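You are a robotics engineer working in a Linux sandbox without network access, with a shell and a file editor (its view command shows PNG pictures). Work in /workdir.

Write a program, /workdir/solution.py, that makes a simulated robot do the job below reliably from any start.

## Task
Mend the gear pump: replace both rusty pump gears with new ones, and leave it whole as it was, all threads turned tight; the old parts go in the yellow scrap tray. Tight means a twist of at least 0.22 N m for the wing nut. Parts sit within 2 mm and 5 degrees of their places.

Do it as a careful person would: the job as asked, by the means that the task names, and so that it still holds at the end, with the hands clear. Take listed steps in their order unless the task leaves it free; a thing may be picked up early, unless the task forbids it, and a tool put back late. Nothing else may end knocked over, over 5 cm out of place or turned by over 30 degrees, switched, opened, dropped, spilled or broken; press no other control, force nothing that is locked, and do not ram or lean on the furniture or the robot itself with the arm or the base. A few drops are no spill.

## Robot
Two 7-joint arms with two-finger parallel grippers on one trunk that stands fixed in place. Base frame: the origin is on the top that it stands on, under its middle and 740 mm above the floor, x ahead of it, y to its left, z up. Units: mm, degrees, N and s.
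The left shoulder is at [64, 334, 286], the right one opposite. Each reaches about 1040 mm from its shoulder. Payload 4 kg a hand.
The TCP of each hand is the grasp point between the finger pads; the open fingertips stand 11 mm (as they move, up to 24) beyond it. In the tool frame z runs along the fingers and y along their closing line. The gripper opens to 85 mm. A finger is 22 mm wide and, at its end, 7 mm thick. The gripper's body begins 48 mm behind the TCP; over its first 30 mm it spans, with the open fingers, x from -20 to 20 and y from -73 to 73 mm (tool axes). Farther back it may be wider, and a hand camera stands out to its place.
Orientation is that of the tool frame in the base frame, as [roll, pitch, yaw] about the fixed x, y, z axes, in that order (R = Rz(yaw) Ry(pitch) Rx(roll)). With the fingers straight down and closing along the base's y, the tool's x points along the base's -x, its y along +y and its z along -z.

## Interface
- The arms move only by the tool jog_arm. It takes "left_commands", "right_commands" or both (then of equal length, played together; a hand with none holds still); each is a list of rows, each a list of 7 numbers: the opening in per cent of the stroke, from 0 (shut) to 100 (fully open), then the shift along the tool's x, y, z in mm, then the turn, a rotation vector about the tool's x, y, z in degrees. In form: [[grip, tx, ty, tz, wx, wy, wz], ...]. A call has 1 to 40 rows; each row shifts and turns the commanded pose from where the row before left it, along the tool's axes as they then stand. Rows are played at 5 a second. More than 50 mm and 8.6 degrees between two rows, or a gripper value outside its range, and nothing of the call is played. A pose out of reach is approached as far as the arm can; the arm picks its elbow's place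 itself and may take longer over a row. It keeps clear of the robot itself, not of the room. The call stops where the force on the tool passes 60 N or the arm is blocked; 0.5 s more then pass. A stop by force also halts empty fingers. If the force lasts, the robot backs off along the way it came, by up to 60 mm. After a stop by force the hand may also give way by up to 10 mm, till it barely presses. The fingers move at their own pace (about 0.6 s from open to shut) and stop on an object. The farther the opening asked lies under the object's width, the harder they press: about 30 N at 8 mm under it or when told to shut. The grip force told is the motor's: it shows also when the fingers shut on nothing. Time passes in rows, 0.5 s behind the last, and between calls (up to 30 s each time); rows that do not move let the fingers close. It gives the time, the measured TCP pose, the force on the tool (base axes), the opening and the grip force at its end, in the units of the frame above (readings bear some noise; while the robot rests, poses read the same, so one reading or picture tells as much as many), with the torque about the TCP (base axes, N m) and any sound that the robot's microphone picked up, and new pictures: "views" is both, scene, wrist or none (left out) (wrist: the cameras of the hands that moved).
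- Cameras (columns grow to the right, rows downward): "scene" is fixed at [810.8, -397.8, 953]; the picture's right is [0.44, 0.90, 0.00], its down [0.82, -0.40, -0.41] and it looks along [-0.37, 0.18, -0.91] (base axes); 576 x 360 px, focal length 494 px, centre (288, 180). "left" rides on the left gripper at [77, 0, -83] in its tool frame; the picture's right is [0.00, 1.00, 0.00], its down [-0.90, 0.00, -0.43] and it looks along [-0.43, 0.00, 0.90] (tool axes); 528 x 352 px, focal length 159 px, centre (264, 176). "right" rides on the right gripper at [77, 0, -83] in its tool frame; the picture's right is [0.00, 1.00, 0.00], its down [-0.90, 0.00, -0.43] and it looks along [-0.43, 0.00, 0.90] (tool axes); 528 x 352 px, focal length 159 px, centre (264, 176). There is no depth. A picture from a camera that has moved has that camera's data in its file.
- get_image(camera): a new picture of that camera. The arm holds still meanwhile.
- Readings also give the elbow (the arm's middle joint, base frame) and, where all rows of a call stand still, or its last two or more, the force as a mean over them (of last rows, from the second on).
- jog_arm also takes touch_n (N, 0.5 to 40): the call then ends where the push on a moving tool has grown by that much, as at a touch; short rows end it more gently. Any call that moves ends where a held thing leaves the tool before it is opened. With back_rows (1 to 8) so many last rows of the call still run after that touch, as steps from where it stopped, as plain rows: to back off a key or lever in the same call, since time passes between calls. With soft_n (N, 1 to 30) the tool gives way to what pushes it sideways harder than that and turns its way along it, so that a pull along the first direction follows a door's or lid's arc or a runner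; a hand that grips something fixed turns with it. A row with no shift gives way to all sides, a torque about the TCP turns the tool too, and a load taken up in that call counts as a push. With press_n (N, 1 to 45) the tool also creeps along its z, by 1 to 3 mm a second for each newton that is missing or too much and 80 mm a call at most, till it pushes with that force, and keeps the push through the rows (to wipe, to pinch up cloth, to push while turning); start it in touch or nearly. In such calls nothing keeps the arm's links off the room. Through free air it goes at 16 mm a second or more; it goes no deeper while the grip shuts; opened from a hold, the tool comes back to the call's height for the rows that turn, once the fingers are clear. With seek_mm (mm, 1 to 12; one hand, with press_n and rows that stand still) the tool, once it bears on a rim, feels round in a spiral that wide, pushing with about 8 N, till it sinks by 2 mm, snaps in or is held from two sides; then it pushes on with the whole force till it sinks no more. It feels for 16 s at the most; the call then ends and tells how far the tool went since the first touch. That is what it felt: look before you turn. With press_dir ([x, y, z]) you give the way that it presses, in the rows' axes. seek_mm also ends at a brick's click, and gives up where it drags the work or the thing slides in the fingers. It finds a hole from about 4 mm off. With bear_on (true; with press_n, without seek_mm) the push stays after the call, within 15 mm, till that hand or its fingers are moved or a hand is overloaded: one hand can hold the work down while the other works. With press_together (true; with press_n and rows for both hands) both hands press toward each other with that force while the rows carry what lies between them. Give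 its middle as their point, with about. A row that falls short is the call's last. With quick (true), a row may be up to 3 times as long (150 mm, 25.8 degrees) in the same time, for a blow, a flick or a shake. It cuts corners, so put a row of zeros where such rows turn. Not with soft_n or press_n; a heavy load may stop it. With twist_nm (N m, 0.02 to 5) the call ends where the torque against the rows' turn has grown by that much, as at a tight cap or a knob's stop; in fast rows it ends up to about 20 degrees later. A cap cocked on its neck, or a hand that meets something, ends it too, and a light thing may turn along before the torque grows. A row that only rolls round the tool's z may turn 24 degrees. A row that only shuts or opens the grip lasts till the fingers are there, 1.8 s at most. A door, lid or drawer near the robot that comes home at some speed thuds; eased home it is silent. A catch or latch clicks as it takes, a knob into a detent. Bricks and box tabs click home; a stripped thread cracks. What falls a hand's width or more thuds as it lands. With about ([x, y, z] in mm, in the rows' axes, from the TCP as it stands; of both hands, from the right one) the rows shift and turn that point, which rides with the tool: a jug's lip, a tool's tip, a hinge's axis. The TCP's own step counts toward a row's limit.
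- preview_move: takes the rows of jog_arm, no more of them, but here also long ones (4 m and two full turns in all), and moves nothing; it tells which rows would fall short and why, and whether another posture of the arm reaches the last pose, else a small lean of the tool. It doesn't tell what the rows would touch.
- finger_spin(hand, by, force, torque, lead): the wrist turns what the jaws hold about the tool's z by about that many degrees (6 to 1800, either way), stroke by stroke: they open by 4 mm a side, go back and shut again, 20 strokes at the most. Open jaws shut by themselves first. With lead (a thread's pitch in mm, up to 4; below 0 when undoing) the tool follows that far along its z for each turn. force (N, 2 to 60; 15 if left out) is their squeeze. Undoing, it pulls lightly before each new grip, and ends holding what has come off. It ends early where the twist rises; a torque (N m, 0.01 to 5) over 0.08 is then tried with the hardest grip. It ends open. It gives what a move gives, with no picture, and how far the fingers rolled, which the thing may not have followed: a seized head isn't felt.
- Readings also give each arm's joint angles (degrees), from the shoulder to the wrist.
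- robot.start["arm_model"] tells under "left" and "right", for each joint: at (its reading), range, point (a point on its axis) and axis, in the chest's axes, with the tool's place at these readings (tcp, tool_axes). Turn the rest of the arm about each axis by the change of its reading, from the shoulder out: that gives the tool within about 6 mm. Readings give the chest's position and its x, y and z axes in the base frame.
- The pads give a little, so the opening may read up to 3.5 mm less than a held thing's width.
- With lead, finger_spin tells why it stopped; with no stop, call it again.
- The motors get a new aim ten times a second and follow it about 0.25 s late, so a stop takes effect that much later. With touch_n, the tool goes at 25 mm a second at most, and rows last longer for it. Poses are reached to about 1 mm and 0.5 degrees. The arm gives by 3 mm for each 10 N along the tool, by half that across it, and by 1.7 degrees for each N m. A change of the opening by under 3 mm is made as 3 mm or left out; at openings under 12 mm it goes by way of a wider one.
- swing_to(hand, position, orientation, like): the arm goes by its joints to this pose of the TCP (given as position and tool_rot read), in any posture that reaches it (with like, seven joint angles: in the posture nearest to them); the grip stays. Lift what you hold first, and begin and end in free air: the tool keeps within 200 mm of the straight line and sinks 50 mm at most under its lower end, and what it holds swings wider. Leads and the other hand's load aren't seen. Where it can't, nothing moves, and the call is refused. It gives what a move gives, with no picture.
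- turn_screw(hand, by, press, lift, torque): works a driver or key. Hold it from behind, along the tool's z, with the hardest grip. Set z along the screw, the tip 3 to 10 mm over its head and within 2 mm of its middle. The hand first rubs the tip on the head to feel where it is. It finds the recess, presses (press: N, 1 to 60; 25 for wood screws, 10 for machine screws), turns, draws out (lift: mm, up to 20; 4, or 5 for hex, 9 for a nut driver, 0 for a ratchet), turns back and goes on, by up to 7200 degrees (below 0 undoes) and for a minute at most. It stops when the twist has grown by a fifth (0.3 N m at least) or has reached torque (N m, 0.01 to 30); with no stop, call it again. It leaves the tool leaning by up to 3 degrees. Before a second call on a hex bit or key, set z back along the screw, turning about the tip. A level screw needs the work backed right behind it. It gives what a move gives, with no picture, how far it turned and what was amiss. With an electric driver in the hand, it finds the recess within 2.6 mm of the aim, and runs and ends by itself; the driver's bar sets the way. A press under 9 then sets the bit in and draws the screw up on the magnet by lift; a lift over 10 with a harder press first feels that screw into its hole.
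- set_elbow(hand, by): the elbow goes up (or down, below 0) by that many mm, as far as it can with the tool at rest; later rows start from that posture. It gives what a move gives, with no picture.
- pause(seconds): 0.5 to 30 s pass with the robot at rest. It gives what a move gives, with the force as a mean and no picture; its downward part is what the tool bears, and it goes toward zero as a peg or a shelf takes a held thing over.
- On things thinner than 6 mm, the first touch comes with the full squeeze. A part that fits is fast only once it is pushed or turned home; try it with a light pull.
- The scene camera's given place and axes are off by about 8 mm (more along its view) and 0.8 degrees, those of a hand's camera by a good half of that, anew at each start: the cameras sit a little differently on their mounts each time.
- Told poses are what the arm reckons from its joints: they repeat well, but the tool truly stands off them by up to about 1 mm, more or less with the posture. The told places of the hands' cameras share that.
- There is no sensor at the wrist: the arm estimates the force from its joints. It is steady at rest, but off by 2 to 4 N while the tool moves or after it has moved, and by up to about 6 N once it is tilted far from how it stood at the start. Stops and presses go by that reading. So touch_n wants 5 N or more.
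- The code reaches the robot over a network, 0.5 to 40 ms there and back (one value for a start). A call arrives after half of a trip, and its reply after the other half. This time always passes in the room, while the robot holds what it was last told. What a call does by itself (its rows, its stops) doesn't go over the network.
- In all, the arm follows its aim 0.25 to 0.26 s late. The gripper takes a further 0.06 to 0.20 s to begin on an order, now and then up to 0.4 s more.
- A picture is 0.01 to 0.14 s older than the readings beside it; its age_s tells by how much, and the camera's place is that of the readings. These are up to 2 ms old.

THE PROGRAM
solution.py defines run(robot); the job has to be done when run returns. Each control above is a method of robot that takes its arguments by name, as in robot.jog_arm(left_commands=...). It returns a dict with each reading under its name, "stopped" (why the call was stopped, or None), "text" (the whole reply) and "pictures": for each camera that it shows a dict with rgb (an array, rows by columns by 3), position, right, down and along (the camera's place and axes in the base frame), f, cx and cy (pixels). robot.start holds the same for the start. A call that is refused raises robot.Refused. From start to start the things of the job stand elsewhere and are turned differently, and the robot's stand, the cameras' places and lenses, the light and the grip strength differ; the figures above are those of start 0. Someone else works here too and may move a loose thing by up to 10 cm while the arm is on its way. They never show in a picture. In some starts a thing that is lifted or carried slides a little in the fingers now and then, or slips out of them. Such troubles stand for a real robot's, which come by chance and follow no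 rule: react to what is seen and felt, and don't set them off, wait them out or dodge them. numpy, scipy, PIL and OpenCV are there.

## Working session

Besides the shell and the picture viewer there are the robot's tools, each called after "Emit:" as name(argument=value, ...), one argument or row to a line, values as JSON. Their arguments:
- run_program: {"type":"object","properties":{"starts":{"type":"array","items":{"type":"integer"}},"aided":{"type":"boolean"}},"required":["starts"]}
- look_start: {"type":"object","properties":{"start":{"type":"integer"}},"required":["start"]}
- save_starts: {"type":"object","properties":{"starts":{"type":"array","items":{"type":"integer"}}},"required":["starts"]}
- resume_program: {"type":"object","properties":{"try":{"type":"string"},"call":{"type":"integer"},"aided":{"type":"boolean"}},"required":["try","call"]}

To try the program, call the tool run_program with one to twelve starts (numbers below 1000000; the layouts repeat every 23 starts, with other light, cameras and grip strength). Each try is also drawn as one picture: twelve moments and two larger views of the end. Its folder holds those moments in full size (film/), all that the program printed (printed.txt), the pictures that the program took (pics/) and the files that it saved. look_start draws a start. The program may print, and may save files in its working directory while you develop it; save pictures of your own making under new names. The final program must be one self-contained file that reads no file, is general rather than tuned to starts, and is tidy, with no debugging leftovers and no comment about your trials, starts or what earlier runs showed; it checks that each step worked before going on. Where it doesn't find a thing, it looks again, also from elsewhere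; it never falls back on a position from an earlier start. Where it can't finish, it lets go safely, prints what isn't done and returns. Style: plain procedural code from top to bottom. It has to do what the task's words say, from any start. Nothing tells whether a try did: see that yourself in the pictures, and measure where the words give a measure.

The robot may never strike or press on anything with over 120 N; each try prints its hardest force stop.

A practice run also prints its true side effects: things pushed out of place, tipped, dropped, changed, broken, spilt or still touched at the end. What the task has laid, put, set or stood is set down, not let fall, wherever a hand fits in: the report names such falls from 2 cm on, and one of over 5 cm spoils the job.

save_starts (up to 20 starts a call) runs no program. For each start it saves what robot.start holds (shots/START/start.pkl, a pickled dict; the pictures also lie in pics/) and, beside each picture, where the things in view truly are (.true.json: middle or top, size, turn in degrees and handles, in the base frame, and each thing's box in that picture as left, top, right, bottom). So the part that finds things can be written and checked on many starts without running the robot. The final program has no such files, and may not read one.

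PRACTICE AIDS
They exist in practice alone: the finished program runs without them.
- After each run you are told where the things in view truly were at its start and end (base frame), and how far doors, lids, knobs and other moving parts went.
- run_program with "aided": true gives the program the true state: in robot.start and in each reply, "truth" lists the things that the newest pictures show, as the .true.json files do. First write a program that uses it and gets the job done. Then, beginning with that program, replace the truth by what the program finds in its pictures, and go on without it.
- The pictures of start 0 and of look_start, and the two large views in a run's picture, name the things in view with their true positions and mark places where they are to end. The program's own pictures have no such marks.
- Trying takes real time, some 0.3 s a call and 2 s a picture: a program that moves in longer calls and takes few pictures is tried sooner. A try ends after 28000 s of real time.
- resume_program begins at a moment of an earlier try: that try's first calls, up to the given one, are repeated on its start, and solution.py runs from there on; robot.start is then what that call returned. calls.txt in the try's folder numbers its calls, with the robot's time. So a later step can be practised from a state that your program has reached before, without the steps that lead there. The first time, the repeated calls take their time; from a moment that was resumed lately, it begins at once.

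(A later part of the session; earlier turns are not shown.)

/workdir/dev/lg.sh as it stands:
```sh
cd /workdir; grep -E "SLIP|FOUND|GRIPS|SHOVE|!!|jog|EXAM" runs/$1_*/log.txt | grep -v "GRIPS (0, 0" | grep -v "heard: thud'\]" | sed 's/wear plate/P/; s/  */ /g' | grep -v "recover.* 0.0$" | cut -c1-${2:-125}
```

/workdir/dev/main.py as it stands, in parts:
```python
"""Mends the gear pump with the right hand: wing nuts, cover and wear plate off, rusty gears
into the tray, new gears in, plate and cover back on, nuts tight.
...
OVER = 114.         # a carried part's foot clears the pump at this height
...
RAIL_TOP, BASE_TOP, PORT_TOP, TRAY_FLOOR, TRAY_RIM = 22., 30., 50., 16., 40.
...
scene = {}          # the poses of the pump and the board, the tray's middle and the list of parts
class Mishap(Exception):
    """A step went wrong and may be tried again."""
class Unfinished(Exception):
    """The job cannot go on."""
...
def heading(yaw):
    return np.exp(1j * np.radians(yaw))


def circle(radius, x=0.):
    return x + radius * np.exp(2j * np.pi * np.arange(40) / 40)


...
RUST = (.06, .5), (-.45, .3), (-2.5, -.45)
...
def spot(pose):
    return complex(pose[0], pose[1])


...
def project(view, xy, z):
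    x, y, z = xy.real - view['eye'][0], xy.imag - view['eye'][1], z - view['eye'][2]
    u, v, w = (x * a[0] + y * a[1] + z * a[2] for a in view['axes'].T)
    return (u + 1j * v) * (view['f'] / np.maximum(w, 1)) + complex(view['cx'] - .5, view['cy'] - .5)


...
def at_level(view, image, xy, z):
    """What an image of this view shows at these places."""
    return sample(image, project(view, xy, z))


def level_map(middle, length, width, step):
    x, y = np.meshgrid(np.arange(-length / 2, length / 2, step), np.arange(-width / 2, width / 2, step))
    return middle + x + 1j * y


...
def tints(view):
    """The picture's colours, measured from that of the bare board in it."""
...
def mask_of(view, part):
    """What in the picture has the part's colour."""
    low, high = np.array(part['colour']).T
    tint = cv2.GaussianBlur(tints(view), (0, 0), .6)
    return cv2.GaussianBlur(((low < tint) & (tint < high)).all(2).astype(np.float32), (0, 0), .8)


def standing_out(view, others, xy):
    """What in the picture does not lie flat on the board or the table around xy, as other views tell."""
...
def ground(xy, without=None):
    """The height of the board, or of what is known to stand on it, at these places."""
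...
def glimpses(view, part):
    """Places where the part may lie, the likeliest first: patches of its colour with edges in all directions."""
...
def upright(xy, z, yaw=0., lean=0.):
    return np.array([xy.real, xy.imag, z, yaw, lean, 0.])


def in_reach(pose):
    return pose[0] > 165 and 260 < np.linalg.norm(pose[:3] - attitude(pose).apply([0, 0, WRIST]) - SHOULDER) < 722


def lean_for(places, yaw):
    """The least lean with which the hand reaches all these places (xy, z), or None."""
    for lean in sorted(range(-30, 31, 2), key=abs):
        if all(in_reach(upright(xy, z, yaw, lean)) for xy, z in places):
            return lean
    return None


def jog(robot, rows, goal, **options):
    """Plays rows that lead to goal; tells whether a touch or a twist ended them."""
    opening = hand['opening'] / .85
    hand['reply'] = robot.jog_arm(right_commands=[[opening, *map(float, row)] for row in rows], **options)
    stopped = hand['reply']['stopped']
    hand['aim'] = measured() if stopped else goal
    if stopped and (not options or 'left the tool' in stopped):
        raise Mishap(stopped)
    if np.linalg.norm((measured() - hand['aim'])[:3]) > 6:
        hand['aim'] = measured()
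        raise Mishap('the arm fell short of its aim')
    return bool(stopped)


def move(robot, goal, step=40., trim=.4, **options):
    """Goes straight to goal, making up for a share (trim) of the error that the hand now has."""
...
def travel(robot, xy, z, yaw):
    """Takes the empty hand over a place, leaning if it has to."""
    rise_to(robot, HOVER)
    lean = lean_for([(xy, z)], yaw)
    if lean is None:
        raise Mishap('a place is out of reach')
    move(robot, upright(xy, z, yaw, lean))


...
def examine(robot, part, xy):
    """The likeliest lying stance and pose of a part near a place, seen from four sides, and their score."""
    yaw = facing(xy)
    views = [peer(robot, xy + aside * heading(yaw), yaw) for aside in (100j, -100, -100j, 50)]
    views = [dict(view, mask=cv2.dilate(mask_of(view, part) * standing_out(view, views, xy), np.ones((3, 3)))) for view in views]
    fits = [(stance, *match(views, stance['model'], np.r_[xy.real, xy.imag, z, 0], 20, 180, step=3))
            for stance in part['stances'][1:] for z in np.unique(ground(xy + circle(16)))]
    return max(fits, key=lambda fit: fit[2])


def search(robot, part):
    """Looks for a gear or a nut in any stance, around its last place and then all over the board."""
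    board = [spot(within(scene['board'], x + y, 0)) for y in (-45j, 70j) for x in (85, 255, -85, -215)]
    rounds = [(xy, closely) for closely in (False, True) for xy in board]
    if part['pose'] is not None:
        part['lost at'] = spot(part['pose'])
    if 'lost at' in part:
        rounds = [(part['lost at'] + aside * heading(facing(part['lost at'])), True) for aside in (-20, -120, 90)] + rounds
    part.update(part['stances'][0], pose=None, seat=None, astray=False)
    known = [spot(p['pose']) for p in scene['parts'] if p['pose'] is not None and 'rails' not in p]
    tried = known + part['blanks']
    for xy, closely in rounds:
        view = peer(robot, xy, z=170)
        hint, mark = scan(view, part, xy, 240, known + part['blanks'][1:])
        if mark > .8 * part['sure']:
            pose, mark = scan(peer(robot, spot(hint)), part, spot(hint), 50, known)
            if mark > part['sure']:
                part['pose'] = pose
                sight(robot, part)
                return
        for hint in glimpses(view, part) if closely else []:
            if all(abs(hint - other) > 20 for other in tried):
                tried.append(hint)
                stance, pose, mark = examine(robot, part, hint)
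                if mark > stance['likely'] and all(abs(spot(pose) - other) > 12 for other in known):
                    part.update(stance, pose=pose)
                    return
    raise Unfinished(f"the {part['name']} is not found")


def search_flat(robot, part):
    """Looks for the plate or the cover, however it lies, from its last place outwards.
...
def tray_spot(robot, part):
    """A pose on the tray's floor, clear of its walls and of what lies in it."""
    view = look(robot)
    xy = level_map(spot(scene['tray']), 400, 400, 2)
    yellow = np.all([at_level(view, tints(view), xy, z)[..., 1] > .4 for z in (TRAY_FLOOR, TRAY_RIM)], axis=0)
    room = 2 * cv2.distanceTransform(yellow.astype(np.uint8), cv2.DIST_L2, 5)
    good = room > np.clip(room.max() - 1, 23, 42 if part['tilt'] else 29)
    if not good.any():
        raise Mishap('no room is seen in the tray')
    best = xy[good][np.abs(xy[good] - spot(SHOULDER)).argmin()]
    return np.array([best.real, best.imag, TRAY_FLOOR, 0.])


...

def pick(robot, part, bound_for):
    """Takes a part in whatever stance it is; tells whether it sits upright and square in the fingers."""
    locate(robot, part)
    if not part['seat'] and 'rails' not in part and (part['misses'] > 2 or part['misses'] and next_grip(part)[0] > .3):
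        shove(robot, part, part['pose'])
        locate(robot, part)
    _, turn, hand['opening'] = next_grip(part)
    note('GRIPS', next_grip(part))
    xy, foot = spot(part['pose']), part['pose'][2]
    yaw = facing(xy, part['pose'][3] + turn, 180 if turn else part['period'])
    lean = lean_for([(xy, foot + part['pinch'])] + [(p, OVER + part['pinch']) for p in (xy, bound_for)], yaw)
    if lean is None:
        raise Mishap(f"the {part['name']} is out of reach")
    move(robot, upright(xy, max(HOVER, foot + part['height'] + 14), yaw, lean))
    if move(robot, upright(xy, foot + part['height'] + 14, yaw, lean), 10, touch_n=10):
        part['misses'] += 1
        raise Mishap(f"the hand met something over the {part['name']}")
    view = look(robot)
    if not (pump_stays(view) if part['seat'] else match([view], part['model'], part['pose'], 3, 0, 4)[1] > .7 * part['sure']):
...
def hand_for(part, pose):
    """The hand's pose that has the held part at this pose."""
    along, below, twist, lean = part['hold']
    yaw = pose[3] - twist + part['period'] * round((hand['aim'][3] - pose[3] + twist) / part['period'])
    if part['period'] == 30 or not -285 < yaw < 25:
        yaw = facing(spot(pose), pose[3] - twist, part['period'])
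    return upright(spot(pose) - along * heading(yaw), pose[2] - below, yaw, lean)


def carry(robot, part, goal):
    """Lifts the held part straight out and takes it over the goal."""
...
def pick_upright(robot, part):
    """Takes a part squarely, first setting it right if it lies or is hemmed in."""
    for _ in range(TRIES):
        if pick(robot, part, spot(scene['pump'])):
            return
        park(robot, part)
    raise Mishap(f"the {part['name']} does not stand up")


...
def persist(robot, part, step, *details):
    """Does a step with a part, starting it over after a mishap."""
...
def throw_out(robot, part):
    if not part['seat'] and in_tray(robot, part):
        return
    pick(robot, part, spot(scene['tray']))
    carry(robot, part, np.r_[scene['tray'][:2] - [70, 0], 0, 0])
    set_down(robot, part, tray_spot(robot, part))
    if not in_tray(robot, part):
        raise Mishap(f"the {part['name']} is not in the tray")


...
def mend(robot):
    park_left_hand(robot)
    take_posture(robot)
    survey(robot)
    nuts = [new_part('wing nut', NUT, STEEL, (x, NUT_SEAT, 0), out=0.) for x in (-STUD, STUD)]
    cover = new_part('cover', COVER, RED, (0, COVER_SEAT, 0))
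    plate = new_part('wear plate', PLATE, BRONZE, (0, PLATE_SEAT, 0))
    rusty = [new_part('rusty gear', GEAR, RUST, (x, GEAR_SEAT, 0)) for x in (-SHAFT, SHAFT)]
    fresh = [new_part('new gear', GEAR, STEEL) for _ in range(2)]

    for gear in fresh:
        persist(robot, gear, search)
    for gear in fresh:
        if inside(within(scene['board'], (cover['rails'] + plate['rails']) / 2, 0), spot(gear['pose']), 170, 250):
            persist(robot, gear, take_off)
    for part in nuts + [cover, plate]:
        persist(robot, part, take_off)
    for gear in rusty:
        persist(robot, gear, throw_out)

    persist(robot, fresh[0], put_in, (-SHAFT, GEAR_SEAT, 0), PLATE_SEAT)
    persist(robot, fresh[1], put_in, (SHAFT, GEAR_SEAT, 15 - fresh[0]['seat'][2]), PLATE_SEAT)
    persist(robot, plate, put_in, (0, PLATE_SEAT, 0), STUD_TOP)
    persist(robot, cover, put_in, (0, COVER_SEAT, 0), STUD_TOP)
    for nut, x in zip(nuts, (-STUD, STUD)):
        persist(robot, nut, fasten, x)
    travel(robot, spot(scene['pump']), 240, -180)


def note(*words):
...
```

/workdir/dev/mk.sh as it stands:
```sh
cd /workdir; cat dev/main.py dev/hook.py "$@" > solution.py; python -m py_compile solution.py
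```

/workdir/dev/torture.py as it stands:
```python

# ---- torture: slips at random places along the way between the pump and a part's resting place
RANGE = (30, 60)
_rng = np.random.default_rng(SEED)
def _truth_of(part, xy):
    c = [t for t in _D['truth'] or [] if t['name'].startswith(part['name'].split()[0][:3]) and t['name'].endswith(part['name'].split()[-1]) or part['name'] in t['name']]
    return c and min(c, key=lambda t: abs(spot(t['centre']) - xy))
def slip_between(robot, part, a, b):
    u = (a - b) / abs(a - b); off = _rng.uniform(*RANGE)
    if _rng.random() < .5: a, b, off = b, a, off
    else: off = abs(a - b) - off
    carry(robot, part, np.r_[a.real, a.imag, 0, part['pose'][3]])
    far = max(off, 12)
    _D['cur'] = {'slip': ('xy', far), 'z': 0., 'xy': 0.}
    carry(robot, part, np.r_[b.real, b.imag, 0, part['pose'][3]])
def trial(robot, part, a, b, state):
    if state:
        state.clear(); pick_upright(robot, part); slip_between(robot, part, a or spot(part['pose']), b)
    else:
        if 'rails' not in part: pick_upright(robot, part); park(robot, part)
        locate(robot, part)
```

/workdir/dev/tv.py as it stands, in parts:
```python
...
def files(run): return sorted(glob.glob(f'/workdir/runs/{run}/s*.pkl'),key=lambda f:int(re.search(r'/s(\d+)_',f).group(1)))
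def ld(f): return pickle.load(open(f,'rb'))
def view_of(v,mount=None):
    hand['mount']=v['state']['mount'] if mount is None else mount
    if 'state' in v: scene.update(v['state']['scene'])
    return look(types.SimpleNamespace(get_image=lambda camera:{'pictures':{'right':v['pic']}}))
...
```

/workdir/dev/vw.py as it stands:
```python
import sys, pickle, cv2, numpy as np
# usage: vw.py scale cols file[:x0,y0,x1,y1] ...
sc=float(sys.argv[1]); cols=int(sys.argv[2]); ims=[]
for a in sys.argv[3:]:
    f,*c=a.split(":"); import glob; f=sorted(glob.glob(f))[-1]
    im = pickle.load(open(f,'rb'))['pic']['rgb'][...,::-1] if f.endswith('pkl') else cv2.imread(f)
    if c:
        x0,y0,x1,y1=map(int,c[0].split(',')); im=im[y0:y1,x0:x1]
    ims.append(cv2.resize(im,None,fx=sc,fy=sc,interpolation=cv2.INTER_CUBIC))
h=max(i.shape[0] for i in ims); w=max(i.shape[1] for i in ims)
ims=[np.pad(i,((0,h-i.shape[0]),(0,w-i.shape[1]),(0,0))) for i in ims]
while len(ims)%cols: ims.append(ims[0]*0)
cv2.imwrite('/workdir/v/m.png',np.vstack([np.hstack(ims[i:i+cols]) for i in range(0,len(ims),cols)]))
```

```bash
cd /workdir && sh dev/lg.sh 032 170 | sed "s/('wing nut', /(/; s/('rusty pump gear', /(/; s/wing nut/N/; s/rusty gear/R/; s/np.float64//g" | grep -v "GRIPS ((0.0)" | cut -c1-140 | head -75
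```

```text
 387.1 GRIPS 0 []
 387.1 SHOVE P True (491-266j) 11.67 (-15-26j)
 436.9 GRIPS 28 [(75, 0, 0), (75, -10, 0), (75, 10, 0), (75, -20, 0)]
 477.8 jog rise_to-move [479.6, -288.2, 112.4] [-1.4, 0.0, -0.7] 0.06 0.0 ['stopped in row 4 (right hand): the held thing left the tool; the
 489.6 GRIPS 28 [(75, 0, 0), (75, -10, 0), (75, 10, 0), (75, -20, 0)]
 564.3 SLIP N [552.2, -140.7, 139.4]
 572.3 FOUND N 0 [ 554.1 -144.5 30. 0.9] ([553.0, -145.0, 41.0], 0, [30.0, 52.0])
 572.3 GRIPS ((0.795986622073579), 90, (48.0))
 580.1 !! recover N [ 554.8 -144.6 58. -269.2 0.1 0.2] 48.0
 588.0 FOUND N 0 [ 553.8 -144.4 30. 0.1] ([553.0, -145.0, 41.0], 0, [30.0, 52.0])
 588.0 SHOVE N True (554-144j) 30.0 60j
 611.9 s028 EXAMINE (442-199j) 118 [ 461.8 -186.6 12. 89.6] -0.32 ([550.0, -104.0, 19.0], 118)
 619.5 s032 EXAMINE (552-107j) 118 [ 550.9 -101.6 12. -96.1] 0.20 ([550.0, -104.0, 19.0], 118)
 619.5 FOUND N 118 [ 550.9 -101.6 12. -96.1] ([550.0, -104.0, 19.0], 118, [7.0, 31.0])
 619.5 GRIPS ((0.0758241758241758), 0, 47)
 674.9 jog set_down-move [525.7, -78.4, 94.8] [-1.2, -0.4, 1.1] -0.11 0.0 ['stopped in row 6 (right hand): the held thing left the tool; the
 684.4 FOUND N 0 [526.2 -77.8 12. 1.9] ([526.0, -78.0, 23.0], 0, [12.0, 34.0])
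 726.9 SLIP N [560.5, -109.0, 140.4]
 734.9 FOUND N 0 [ 568.8 -103. 12. 180.4] ([568.0, -104.0, 23.0], 0, [12.0, 34.0])
 734.9 GRIPS ((0.02474916387959867), 90, (48.0))
 810.7 SLIP N [491.6, -162.7, 139.8]
 819.1 FOUND N 0 [ 496.2 -148.4 30. -0.3] ([496.0, -149.0, 41.0], 0, [30.0, 52.0])
 819.1 GRIPS ((1.3110367892976589), 90, (48.0))
 828.0 !! recover N [ 501.3 -148.1 55.9 -90.2 -0. 1.5] 48.7
 836.0 FOUND N 0 [ 496.5 -148.2 30. -0.5] ([496.0, -149.0, 41.0], 0, [30.0, 52.0])
 836.0 SHOVE N True (496-148j) 30.0 60j
 859.8 s069 EXAMINE (499-109j) 118 [ 499.2 -102.7 12. -93.1] 0.20 ([498.0, -106.0, 19.0], 118)
 859.8 FOUND N 118 [ 499.2 -102.7 12. -93.1] ([498.0, -106.0, 19.0], 118, [7.0, 31.0])
 859.8 GRIPS ((0.30835164835164836), 0, 47)
 902.0 FOUND N 0 [ 531. -297.2 12. -0.9] ([530.0, -297.0, 23.0], 0, [12.0, 34.0])
 951.0 SLIP N [538.4, -153.1, 139.8]
 959.2 FOUND N 0 [ 547.6 -162.7 60. 0.1] ([547.0, -163.0, 71.0], 0, [60.0, 82.0])
1033.2 SLIP N [533.6, -100.1, 139.3]
1041.8 FOUND N 0 [534.3 -99.5 12. 0.2] ([534.0, -100.0, 23.0], 0, [12.0, 34.0])
1084.8 SLIP N [469.7, -120.5, 139.3]
1092.8 FOUND N 0 [ 469.3 -119.5 12. 180.6] ([469.0, -120.0, 23.0], 0, [12.0, 34.0])
1092.8 GRIPS ((0.10033444816053512), 90, (48.0))
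1166.4 SLIP R [603.5, -162.3, 170.3]
1179.9 s115 EXAMINE (644-162j) 90 [ 640.7 -164.1 12. -182.9] 0.18 ([645.0, -164.0, 29.0], 90)
1179.9 FOUND R 90 [ 640.7 -164.1 12. -182.9] ([645.0, -164.0, 29.0], 90, [11.0, 47.0])
1195.8 s121 EXAMINE (647-164j) 90 [ 640.4 -163.5 12. 175.8] 0.21 ([645.0, -164.0, 29.0], 90)
1195.8 FOUND R 90 [ 640.4 -163.5 12. 175.8] ([645.0, -164.0, 29.0], 90, [11.0, 47.0])
1213.0 jog carry-move [712.6, -147.0, 140.5] [-1.7, -0.5, -0.9] -0.15 34.1 ['right hand out of reach, approached as far as the arm can: row 
1218.2 !! recover R [ 710. -145. 124.8 -35.2 11.8 0.3] 34.1
1251.0 s129 EXAMINE (530-238j) 90 [ 530.6 -224.7 12. 88.8] 0.13 ([529.0, -264.0, 29.0], 90)
1251.0 FOUND R 90 [ 530.6 -224.7 12. 88.8] ([529.0, -264.0, 29.0], 90, [9.0, 50.0])
1271.2 s135 EXAMINE (531-265j) 90 [ 530. -270.2 12. -91.3] 0.23 ([529.0, -264.0, 29.0], 90)
1271.2 FOUND R 90 [ 530. -270.2 12. -91.3] ([529.0, -264.0, 29.0], 90, [9.0, 50.0])
1271.2 !! recover R [ 419.3 -264.1 129.4 -180.1 -0.1 0. ] 51.1
1283.5 s140 EXAMINE (529-242j) 90 [ 530.9 -225.3 12. 88.2] 0.09 ([529.0, -264.0, 29.0], 90)
1283.5 FOUND R 90 [ 530.9 -225.3 12. 88.2] ([529.0, -264.0, 29.0], 90, [9.0, 50.0])
1303.8 s146 EXAMINE (528-263j) 90 [ 530.4 -270.2 12. -90.2] 0.25 ([529.0, -264.0, 29.0], 90)
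1303.8 FOUND R 90 [ 530.4 -270.2 12. -90.2] ([529.0, -264.0, 29.0], 90, [9.0, 50.0])
1303.8 !! recover R [ 415.4 -262.9 129.8 -179.8 0.1 0. ] 55.9
1316.1 s151 EXAMINE (533-277j) 90 [ 528.9 -270. 12. -93.8] 0.24 ([529.0, -264.0, 29.0], 90)
1316.1 FOUND R 90 [ 528.9 -270. 12. -93.8] ([529.0, -264.0, 29.0], 90, [9.0, 50.0])
1331.4 s157 EXAMINE (530-279j) 90 [ 530.5 -267.7 12. -89.9] 0.24 ([529.0, -264.0, 29.0], 90)
1331.4 FOUND R 90 [ 530.5 -267.7 12. -89.9] ([529.0, -264.0, 29.0], 90, [9.0, 50.0])
1331.4 !! recover R [ 417.9 -279.3 130.2 -180. 0.1 -0.2] 55.9
1342.8 s162 EXAMINE (530-277j) 90 [ 531. -267.7 12. -88.8] 0.25 ([529.0, -264.0, 29.0], 90)
1342.8 FOUND R 90 [ 531. -267.7 12. -88.8] ([529.0, -264.0, 29.0], 90, [9.0, 50.0])
1358.7 s168 EXAMINE (527-228j) 90 [ 540.2 -244.8 12. 90.6] 0.11 ([529.0, -264.0, 29.0], 90)
1358.7 FOUND R 90 [ 540.2 -244.8 12. 90.6] ([529.0, -264.0, 29.0], 90, [9.0, 50.0])
1358.7 GRIPS ((0.503569587677871), 0, 56)
1358.7 !! recover R [ 414.2 -227.8 130.2 -179.9 -0.1 -0.3] 55.9
1373.9 s173 EXAMINE (530-277j) 90 [ 529.3 -269.7 12. -92.9] 0.23 ([529.0, -264.0, 29.0], 90)
1373.9 FOUND R 90 [ 529.3 -269.7 12. -92.9] ([529.0, -264.0, 29.0], 90, [9.0, 50.0])
1388.5 s179 EXAMINE (531-279j) 90 [ 529.8 -267.7 12. -89.6] 0.26 ([529.0, -264.0, 29.0], 90)
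1388.5 FOUND R 90 [ 529.8 -267.7 12. -89.6] ([529.0, -264.0, 29.0], 90, [9.0, 50.0])
1388.5 !! recover R [ 419.8 -279.6 129.7 -180.1 0.2 -0.2] 55.9
1399.3 s184 EXAMINE (527-228j) 90 [ 540.3 -244.4 12. 90.3] 0.11 ([529.0, -264.0, 29.0], 90)
1399.3 FOUND R 90 [ 540.3 -244.4 12. 90.3] ([529.0, -264.0, 29.0], 90, [9.0, 50.0])
1419.9 s190 EXAMINE (529-244j) 90 [ 530.5 -226. 12. 89.6] 0.12 ([529.0, -264.0, 29.0], 90)
1419.9 FOUND R 90 [ 530.5 -226. 12. 89.6] ([529.0, -264.0, 29.0], 90, [9.0, 50.0])
1419.9 GRIPS ((3.745210271841538), 0, 56)
```

View /workdir/runs/032_start1034/film.png

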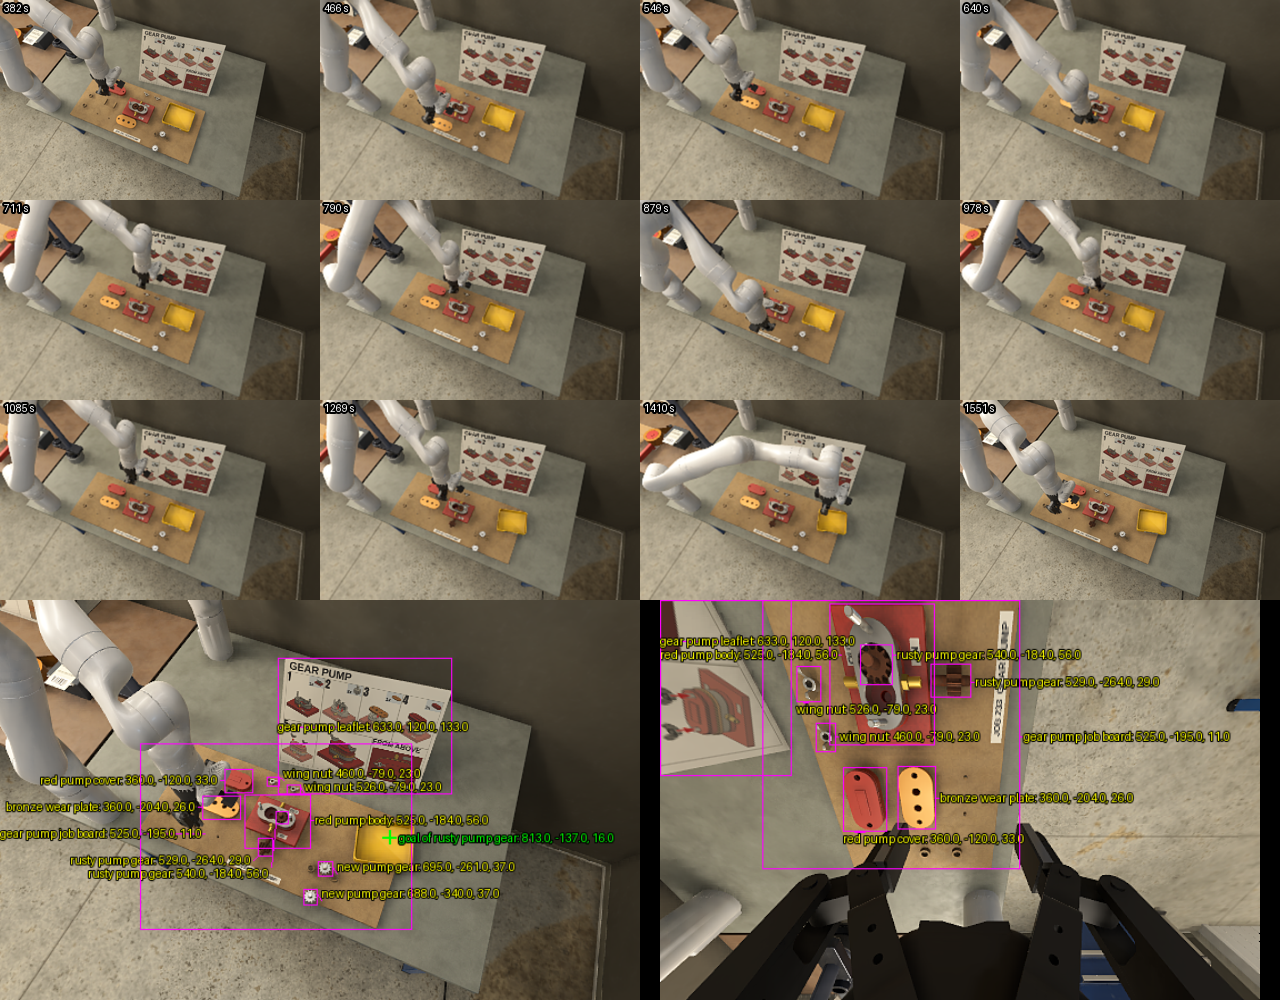

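```bash
cd /workdir; python - <<'E'
s=open('dev/main.py').read()
def sub(old,new,cnt=1):
    global s
    assert s.count(old)==cnt,(s.count(old),old)
    s=s.replace(old,new)
def cut(a,b,new):
    global s
    i=s.index(a); j=s.index(b,i); s=s[:i]+new+s[j:]
sub("def pick(robot, part, bound_for):","def pick(robot, part):")
sub("lean_for([(xy, foot + part['pinch'])] + [(p, OVER + part['pinch']) for p in (xy, bound_for)], yaw)","lean_for(xy, (foot + part['pinch'], OVER + part['pinch']), yaw)")
sub("""    if lean is None:
        raise Mishap(f"the {part['name']} is out of reach")
""","")
sub("pick(robot, part, spot(scene['pump']))","pick(robot, part)",2)
cut("def lean_for(","def jog(",'''def lean_for(xy, heights, yaw, wish=0.):
    """The lean nearest to the wished one with which the hand reaches a place at all these heights."""
    for more in sorted(range(-36, 37, 2), key=abs):
        if all(in_reach(upright(xy, z, yaw, wish + more)) for z in heights):
            return wish + more
    raise Mishap('a place is out of reach')


''')
sub("""    lean = lean_for([(xy, z)], yaw)
    if lean is None:
        raise Mishap('a place is out of reach')
    move(robot, upright(xy, z, yaw, lean))
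""","""    move(robot, upright(xy, z, yaw, lean_for(xy, [z], yaw)))
""")
sub("""    return upright(spot(pose) - along * heading(yaw), pose[2] - below, yaw, lean)
""","""    xy = spot(pose) - along * heading(yaw)
    return upright(xy, pose[2] - below, yaw, lean_for(xy, [OVER + part['pinch']], yaw, lean))
""")
sub("return np.array([best.real, best.imag, TRAY_FLOOR, 0.])","return np.array([best.real, best.imag, TRAY_FLOOR, part['hold'][2] - 180])")
sub("""    pick(robot, part, spot(scene['tray']))
    carry(robot, part, np.r_[scene['tray'][:2] - [70, 0], 0, 0])
""","""    pick(robot, part)
    carry(robot, part, np.r_[scene['tray'][:2] - [70, 0], 0, part['hold'][2] - 180])
""")
sub("np.r_[xy.real, xy.imag, z, 0], 20, 180, step=3))","np.r_[xy.real, xy.imag, z, 0], 30, 180, step=3))")
sub("np.unique(ground(xy + circle(16)))]","np.unique(ground(xy + circle(20)))]")
cut("        for hint in glimpses(view, part) if closely","    raise Unfinished(f\"the {part['name']} is not found\")\n\n\ndef search_flat","""        best = -1
        for hint in glimpses(view, part) if closely else []:
            if best < .17 and all(abs(hint - other) > 20 for other in tried):
                tried.append(hint)
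                stance, pose, mark = examine(robot, part, hint)
                if mark > max(best, stance['likely']) and all(abs(spot(pose) - other) > 12 for other in known):
                    best, found = mark, dict(stance, pose=pose)
        if best > -1:
            part.update(found)
            return
""")
sub("""        persist(robot, nut, fasten, x)
""","""        persist(robot, nut, fasten, x)
    for gear in rusty:      # in case one has been knocked out of the tray
        persist(robot, gear, throw_out)
""")
open('dev/main.py','w').write(s)
E
sed -i 's/NN, NR, NG = .*/NN, NR, NG = 0, 6, 8/' dev/x6.py; sh dev/mk.sh dev/inj.py dev/st.py dev/torture.py dev/x6.py; cat > dev/lg2.sh <<'E'
sh /workdir/dev/lg.sh $1 170 | sed "s/('wing nut', /(/; s/('rusty pump gear', /(r/; s/('new pump gear', /(n/; s/wing nut/N/; s/rusty gear/R/; s/new gear/G/; s/np.float64//g; s/EXAMINE/EX/" | grep -v "GRIPS ((0.0)" | grep -v "FOUND [NRG] [1-9]" | cut -c1-110
E
```

```text
(no output)
```

Emit:
resume_program(
  try="026_start1034",
  call=251,
  aided=true,
)

```text
start 1034: the program ran to its end; ended at 3403 s after 1202 calls; force stops 0; side effects: none; picture: runs/033_start1034/film.png
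truly, at the start (base frame, mm): new pump gear middle [695.0, -261.0, 37.0], turned 119.0 degrees; new pump gear middle [688.0, -340.0, 37.0], turned 130.0 degrees; bronze wear plate middle [525.0, -183.0, 64.0], turned 0.0 degrees; red pump cover middle [525.0, -183.0, 79.0], turned 0.0 degrees; wing nut middle [482.0, -183.0, 97.0], turned 0.0 degrees; wing nut middle [568.0, -183.0, 97.0], turned 0.0 degrees; scrap top [740.0, -140.0, 16.0], turned 0.0 degrees; gear pump leaflet middle [633.0, 120.0, 133.0], turned 8.0 degrees; red pump body middle [525.0, -183.0, 56.0], turned 0.0 degrees; gear pump job board middle [525.0, -195.0, 11.0], turned 0.0 degrees
truly, at the end (base frame, mm): new pump gear middle [695.0, -261.0, 37.0], turned 119.0 degrees; new pump gear middle [688.0, -340.0, 37.0], turned 130.0 degrees; bronze wear plate middle [360.0, -204.0, 26.0], turned 0.0 degrees; red pump cover middle [360.0, -120.0, 33.0], turned 0.0 degrees; wing nut middle [532.0, -70.0, 23.0], turned 18.0 degrees; wing nut middle [627.0, -98.0, 23.0], turned 75.0 degrees; rusty pump gear middle [607.0, -111.0, 29.0], turned 131.0 degrees; rusty pump gear middle [540.0, -183.0, 56.0], turned 15.0 degrees; scrap top [740.0, -140.0, 16.0], turned 0.0 degrees; red pump body middle [525.0, -184.0, 56.0], turned 0.0 degrees; gear pump job board middle [525.0, -195.0, 11.0], turned 0.0 degrees; yellow scrap tray middle [740.0, -140.0, 26.0], turned 0.0 degrees; gear pump leaflet middle [633.0, 120.0, 133.0], turned 8.0 degrees
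rusty gear: the held thing left the tool
rusty gear: the fingers met something at the rusty gear
rusty gear: the fingers met something at the rusty gear
rusty gear: the fingers met something at the rusty gear
rusty gear: the fingers met something at the rusty gear
rusty gear: the fingers met something at the rusty gear
rusty gear: the arm fell short of its aim
rusty gear: the arm fell short of its aim
rusty gear: the arm fell short of its aim
rusty gear: the arm fell short of its aim
rusty gear: the fingers met something at the rusty gear
rusty gear: the fingers met something at the rusty gear
The pump is not mended, as the rusty gear could not be handled. In their seats: ['rusty gear']
t 3403.0
```

```bash
cd /workdir && sh dev/lg2.sh 033 > /tmp/l.txt; wc -l /tmp/l.txt; head -24 /tmp/l.txt; echo ...; grep -v " EX " /tmp/l.txt | sed -n '8,40p'; grep "out of reach" runs/033*/log.txt | cut -c1-60,130-260 | head -5
```

```text
148 /tmp/l.txt
 387.0 GRIPS 0 []
 387.0 SHOVE P True (491-266j) 12.2 (-15-26j)
 437.4 GRIPS 28 [(75, 0, 0), (75, -10, 0), (75, 10, 0), (75, -20, 0)]
 508.7 SLIP R [580.7, -167.2, 170.9]
 521.4 s016 EX (540-146j) 90 [ 527.6 -170.4 30. -88.3] 0.10 ([540.0, -184.0, 56.0], 0)
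 550.5 s020 EX (538-218j) 90 [ 528.9 -196.7 30. 88.7] 0.07 ([540.0, -184.0, 56.0], 0)
 579.5 s024 EX (584-182j) 90 [ 567.1 -199.9 12. 26.1] -0.03 ([540.0, -184.0, 56.0], 0)
 607.4 s030 EX (416-207j) 90 [ 393.8 -185.3 30. 75.3] -0.27 ([540.0, -184.0, 56.0], 0)
 626.0 s034 EX (514-179j) 119 [ 520.6 -183.2 30. 174.6] 0.08 ([540.0, -184.0, 56.0], 0)
 644.6 s038 EX (534-147j) 90 [ 528. -170.7 30. -88.2] 0.09 ([540.0, -184.0, 56.0], 0)
 668.1 s042 EX (536-219j) 90 [ 529. -196.8 30. 86.9] 0.07 ([540.0, -184.0, 56.0], 0)
 698.7 s046 EX (568-151j) 90 [ 538.8 -170.1 30. -89.6] 0.03 ([540.0, -184.0, 56.0], 0)
 717.4 s050 EX (584-203j) 90 [ 571.2 -179.9 12. -11.8] -0.04 ([540.0, -184.0, 56.0], 0)
 717.4 GRIPS ((4.799264219696079), 90, (74.0))
 742.6 !! recover R [ 527.9 -171.2 50.7 -178.5 -0.1 0.5] 75.1
 752.1 s056 EX (515-179j) 90 [ 532.2 -182.9 60. -0.4] -0.02 ([540.0, -184.0, 56.0], 0)
 764.4 s060 EX (533-147j) 90 [ 528. -170.4 30. -87.8] 0.11 ([540.0, -184.0, 56.0], 0)
 788.8 s064 EX (535-219j) 90 [ 528.3 -196.8 30. 87.3] 0.10 ([540.0, -184.0, 56.0], 0)
 812.1 s068 EX (569-151j) 90 [ 539.8 -169.8 30. -87.3] 0.08 ([540.0, -184.0, 56.0], 0)
 829.2 s072 EX (585-199j) 90 [ 562.1 -173. 12. -18.6] -0.04 ([540.0, -184.0, 56.0], 0)
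 855.3 s078 EX (514-179j) 119 [ 520.2 -182.5 30. 172.5] 0.06 ([540.0, -184.0, 56.0], 0)
 872.4 s082 EX (532-147j) 90 [ 527. -170.5 30. -89.6] 0.11 ([540.0, -184.0, 56.0], 0)
 897.5 s086 EX (536-219j) 90 [ 527.8 -196.5 30. 88. ] 0.12 ([540.0, -184.0, 56.0], 0)
 920.0 s090 EX (570-151j) 90 [ 544.4 -170.4 12. 90.9] 0.07 ([540.0, -184.0, 56.0], 0)
...
1077.0 GRIPS ((5.217701930918504), 90, (74.0))
1095.3 !! recover R [ 527. -170.8 51.5 -179. 0.3 0.4] 74.4
1289.8 SHOVE R True (528-196j) 30.0 (30-52j)
1448.0 GRIPS ((5.0554001954205905), 90, (74.0))
1469.8 !! recover R [ 528.1 -170.1 51.3 -178.1 0.1 0.7] 74.4
1689.2 SHOVE R True (528-170j) 30.0 (-42+42j)
1821.2 GRIPS ((5.226157512570263), 90, (74.0))
1850.2 !! recover R [ 528.5 -170.1 51.2 -177.7 -0.1 0.5] 74.4
2092.9 SHOVE R False (501-112j) 14.0 (36+21j)
2131.7 GRIPS ((4.162153846153844), 90, (74.0))
2161.8 !! recover R [ 543.3 -144.1 29.7 -91.7 0. 0.1] 74.9
2345.9 SHOVE R False (576-40j) 14.0 (-11-41j)
2398.9 GRIPS ((0.22016109062790373), 0, 56)
2426.3 !! recover R [ 567.4 -117.4 32. -102.1 0.1 1.2] 58.3
2428.8 !! recover R [ 563.4 -117.3 120.6 -102. -0. -0.2] 55.9
2635.3 SHOVE R False (533-112j) 14.0 (42+0j)
2759.3 GRIPS ((0.9195384615384611), 90, (74.0))
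2788.1 !! recover R [ 604.9 -110.8 35.5 -212.2 0.2 1. ] 49.7
2792.8 !! recover R [ 602.7 -111.1 114.2 -212.2 0.1 0.1] 66.7
2847.4 SHOVE R True (599-114j) 12.0 (26-15j)
2939.3 GRIPS ((4.799264219696079), 90, (74.0))
2966.4 !! recover R [ 527.8 -170.6 51. -179.2 0.2 0.6] 74.4
3208.3 SHOVE R False (518-202j) 102.0 (19+70j)
3379.9 GRIPS ((4.970021536845753), 90, (74.0))
```

```bash
cd /workdir && R=runs/033_start1034; python dev/vw.py 2.4 3 $R/s012_*:160,0,370,170 $R/s013_*:160,30,370,200 $R/s014_*:160,50,370,220 $R/s015_*:160,30,370,200 $R/s016_*:160,0,370,170 $R/s025_*:160,50,370,220; python - <<'E'
import sys; sys.path.insert(0,'/workdir/dev')
from tv import *
last=None
for f in files('033_start1034')[11:]:
    v=ld(f); t=[(t['centre'],t['tilt'],t['yaw']) for t in v['truth'] or [] if 'rusty' in t['name'] and t['centre'][2]!=56]
    if t and t!=last: print(f.split('/')[-1],t); last=t
E
grep " EX " /tmp/l.txt | grep -v "56.0\], 0" | cut -c1-100 | head -20; grep -B3 "2426.3\|2788.1" $R/log.txt | cut -c1-200
```

```text
s012_search-peer.pkl [([532.0, -94.0, 29.0], 90, 125.0)]
s302_search-peer.pkl [([569.0, -75.0, 29.0], 90, 119.0)]
s345_search-peer.pkl [([567.0, -106.0, 29.0], 90, 140.0)]
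s395_search-peer.pkl [([607.0, -104.0, 29.0], 90, 148.0)]
s413_search-peer.pkl [([602.0, -109.0, 29.0], 90, 139.0)]
s429_search-peer.pkl [([607.0, -111.0, 29.0], 89, 131.0)]
1323.9 s168 EX (416-130j) 90 [ 403.5 -119. 12. -176.9] -0.24 ([532.0, -94.0, 29.0], 90)
1984.8 s281 EX (524-98j) 90 [ 528.8 -96.3 12. -145. ] 0.12 ([532.0, -94.0, 29.0], 90)
2174.4 s312 EX (560-79j) 90 [ 565.7 -76.2 12. -151.2] 0.16 ([569.0, -75.0, 29.0], 90)
2345.9 s344 EX (560-80j) 90 [ 565.8 -76.2 12. -151. ] 0.15 ([569.0, -75.0, 29.0], 90)
2381.7 s349 EX (569-105j) 119 [ 562.3 -117.2 12. -102.2] 0.12 ([567.0, -106.0, 29.0], 90)
2439.3 s360 EX (572-104j) 90 [ 565.6 -112.1 12. -123.3] 0.13 ([567.0, -106.0, 29.0], 90)
2512.0 s372 EX (572-148j) 90 [ 566. -121.7 12. 88.9] 0.10 ([567.0, -106.0, 29.0], 90)
2562.0 s382 EX (571-104j) 90 [ 565.1 -111.6 12. -124.6] 0.15 ([567.0, -106.0, 29.0], 90)
2579.6 s386 EX (535-142j) 90 [ 564.7 -109.5 12. -129. ] 0.13 ([567.0, -106.0, 29.0], 90)
2685.6 s399 EX (613-99j) 90 [ 603.9 -108.9 12. -122.3] 0.13 ([607.0, -104.0, 29.0], 90)
2801.4 s417 EX (609-106j) 90 [ 600.4 -114.1 12. -126.8] 0.17 ([602.0, -109.0, 29.0], 90)
2825.7 s424 EX (610-107j) 90 [ 599.2 -113.7 12. -129.4] 0.15 ([602.0, -109.0, 29.0], 90)
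2892.8 s434 EX (612-110j) 90 [ 605.8 -113.8 12. -137.4] 0.08 ([607.0, -111.0, 29.0], 89)
2978.7 s448 EX (601-121j) 90 [ 604.4 -114.3 12. -139.1] 0.11 ([607.0, -111.0, 29.0], 89)
3109.3 s474 EX (602-122j) 90 [ 604.2 -114.4 12. -139.5] 0.11 ([607.0, -111.0, 29.0], 89)
3245.9 s499 EX (602-122j) 90 [ 603.9 -114. 12. -139.5] 0.09 ([607.0, -111.0, 29.0], 89)
2398.9 FOUND rusty gear 119 [ 562.3 -117.2   12.  -102.2] ('rusty pump gear', [567.0, -106.0, 29.0], 90, [8.0, 50.0])
2398.9 GRIPS (np.float64(0.22016109062790373), 0, 56)
2421.7 s354 pick gear 119 [ 563.7 -117.8    6.3 -102.2] 0.14 err -3.3 -11.8 -1.7 -2.2 tilt 90 
2426.3 !! recover rusty gear [ 567.4 -117.4   32.  -102.1    0.1    1.2] 58.3
--
2759.3 FOUND rusty gear 90 [ 603.9 -108.9   12.  -122.3] ('rusty pump gear', [607.0, -104.0, 29.0], 90, [8.0, 50.0])
2759.3 GRIPS (np.float64(0.9195384615384611), 90, np.float64(74.0))
2782.2 s412 pick gear 90 [ 604.7 -108.9   16.8 -122.3] 0.49 err -2.3 -4.9 8.8 -0.3 tilt 90 
2788.1 !! recover rusty gear [ 604.9 -110.8   35.5 -212.2    0.2    1. ] 49.7
```

View /workdir/v/m.png

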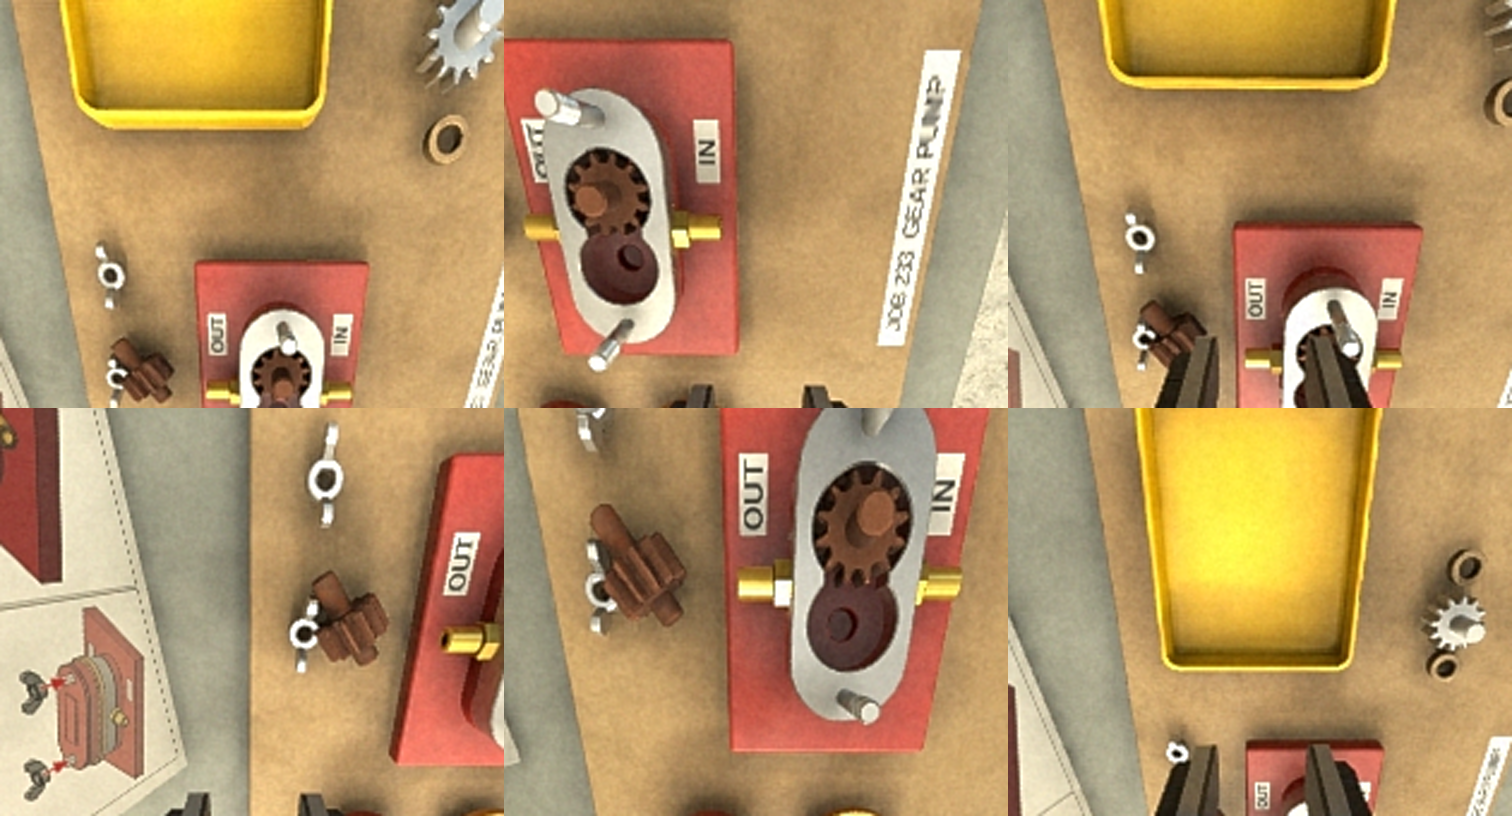

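```bash
cd /workdir && cat > dev/t24.py <<'E'
from tv import *
F=files('033_start1034'); rows=[]
for last,xy in ((281,524-98j),(434,612-110j)):
    vs=[view_of(ld(f)) for f in F[last-4:last]]
    part=dict(colour=RUST); r=[]
    for v in vs[::3]:
        c=project(v,np.array(xy),29.); x,y=int(c.real),int(c.imag); sl=np.s_[max(y-40,0):max(y-40,0)+80,x-40:x+40]
        g=lambda m: cv2.cvtColor((m*255).astype(np.uint8),cv2.COLOR_GRAY2BGR)
        r+=[v['rgb'][...,::-1][sl],g(mask_of(v,part))[sl],g(standing_out(v,vs,xy))[sl]]
        print(np.percentile(tints(v)[y-6:y+6,x-6:x+6].reshape(-1,3),[5,50,95],axis=0).T.ravel())
        print(' base',at_level(v,tints(v),np.array([[590-150j,590-220j,470-145j]]),30.).ravel())
    rows.append(np.hstack(r))
cv2.imwrite('/workdir/v/m.png',cv2.resize(np.vstack(rows),None,fx=2.6,fy=2.6))
E
cd dev && python t24.py
```

```text
[ 0.15  0.21  0.41 -0.13 -0.05  0.13 -1.52 -0.89 -0.57]
 base [ 0.61 -0.19 -0.67  0.56 -0.23 -0.55  0.47 -0.17 -0.38]
[ 0.14  0.23  0.32 -0.12 -0.04  0.08 -1.14 -0.89 -0.47]
 base [ 0.    0.    0.    0.    0.    0.    0.52 -0.21 -0.48]
[ 0.16  0.24  0.36 -0.11 -0.    0.16 -1.41 -1.   -0.6 ]
 base [ 0.51 -0.2  -0.4   0.44 -0.23 -0.35  0.02  0.36 -1.59]
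[ 0.16  0.22  0.3  -0.1  -0.04  0.11 -1.3  -1.02 -0.52]
 base [ 0.54 -0.26 -0.58  0.55 -0.22 -0.45  0.38 -0.23 -0.22]
```

View /workdir/v/m.png

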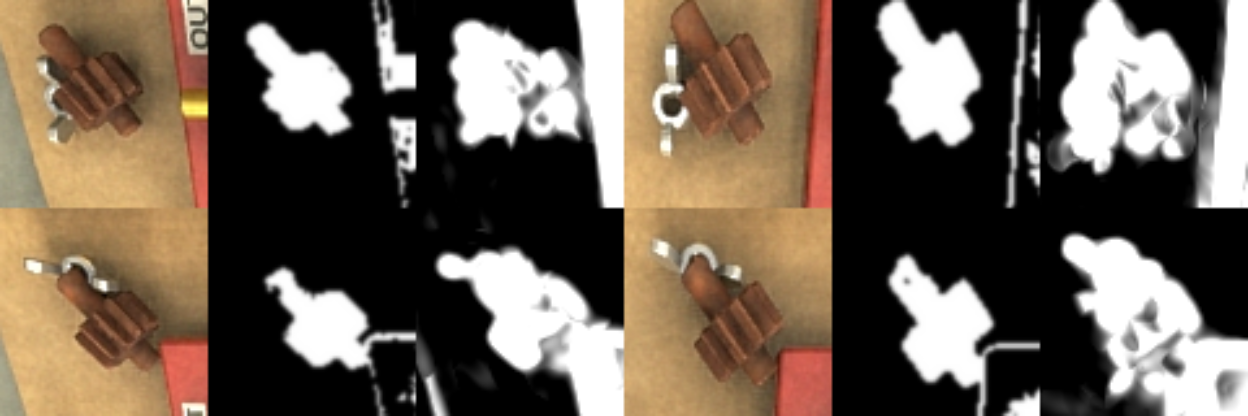

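```bash
cd /workdir && cat > dev/t25.py <<'E'
from tv import *
for d in sorted(glob.glob('/workdir/runs/02[4-6]_*')):
    run=d.split('/')[-1]; G=[];B=[]
    for f in files(run):
        if 'sight' in f or 'find_pump' in f:
            v=ld(f); view=view_of(v)
            if 'board' not in scene: continue
            T=cv2.GaussianBlur(tints(view),(0,0),.6)
            for p in scene['parts']:
                if 'sight' in f and p['name']=='rusty gear' and not p['seat'] and p['pose'] is not None and abs(spot(p['pose'])-spot(view['eye']))<25:
                    G.append(at_level(view,T,spot(p['pose'])+level_map(0,18,18,2),45.).reshape(-1,3))
            if 'find_pump' in f:
                xy=level_map(0,144,98,3); xy=xy[(abs(xy.real)>55)&(abs(xy.imag)>30)][None]
                B.append(at_level(view,T,spot(scene['pump'])+xy,30.).reshape(-1,3))
    if G: print(run[4:],'gear',np.percentile(np.vstack(G),[5,50,95],axis=0).T.ravel(),'base',np.percentile(np.vstack(B),[10,90],axis=0).T.ravel())
E
cd dev && python t25.py | sed 's/  */ /g'
```

```text
start1021 gear [ 0.21 0.25 0.3 -0.02 0.02 0.11 -1.06 -0.73 -0.56] base [ 0.4 0.63 -0.24 -0.19 -0.66 -0.3 ]
start1022 gear [ 0.21 0.25 0.31 -0.03 0.01 0.12 -1.18 -0.81 -0.61] base [ 0.37 0.6 -0.24 -0.19 -0.61 -0.25]
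start1019 gear [ 0.22 0.27 0.31 -0.02 0.02 0.08 -1.11 -0.79 -0.62] base [ 0.39 0.64 -0.25 -0.19 -0.66 -0.27]
start1023 gear [ 0.22 0.26 0.32 -0.01 0.02 0.14 -1.19 -0.85 -0.66] base [ 0.4 0.63 -0.25 -0.2 -0.68 -0.31]
start1024 gear [ 0.22 0.25 0.3 -0.02 0.02 0.1 -1.13 -0.83 -0.64] base [ 0.37 0.62 -0.24 -0.19 -0.63 -0.26]
start1025 gear [ 0.22 0.26 0.35 -0.03 0.02 0.29 -1.2 -0.8 -0.59] base [ 0.39 0.6 -0.25 -0.2 -0.64 -0.28]
start1026 gear [ 0.22 0.25 0.31 -0.02 0.02 0.1 -1.16 -0.82 -0.6 ] base [ 0.38 0.64 -0.24 -0.19 -0.69 -0.25]
start1027 gear [ 0.19 0.25 0.31 -0.02 0.01 0.09 -1.12 -0.76 -0.59] base [ 0.39 0.59 -0.25 -0.19 -0.59 -0.3 ]
start1013 gear [ 0.21 0.26 0.31 -0.02 0.02 0.12 -1.15 -0.81 -0.63] base [ 0.38 0.61 -0.25 -0.2 -0.64 -0.24]
start1028 gear [ 0.22 0.27 0.32 -0.04 0.02 0.09 -1.15 -0.76 -0.58] base [ 0.38 0.65 -0.25 -0.19 -0.69 -0.27]
start1029 gear [ 0.21 0.26 0.37 -0.02 0.03 0.3 -1.2 -0.77 -0.57] base [ 0.4 0.6 -0.25 -0.19 -0.62 -0.29]
start1030 gear [ 0.22 0.26 0.32 -0.01 0.02 0.16 -1.14 -0.84 -0.64] base [ 0.39 0.6 -0.24 -0.19 -0.64 -0.3 ]
start1031 gear [ 0.22 0.27 0.31 -0.01 0.03 0.12 -1.17 -0.8 -0.62] base [ 0.35 0.61 -0.25 -0.18 -0.66 -0.23]
start1032 gear [ 0.21 0.25 0.31 -0.03 0.01 0.12 -1.2 -0.78 -0.61] base [ 0.37 0.59 -0.25 -0.2 -0.59 -0.25]
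start1033 gear [ 0.22 0.26 0.32 -0.03 0.03 0.17 -1.17 -0.84 -0.63] base [ 0.39 0.61 -0.24 -0.19 -0.66 -0.27]
```

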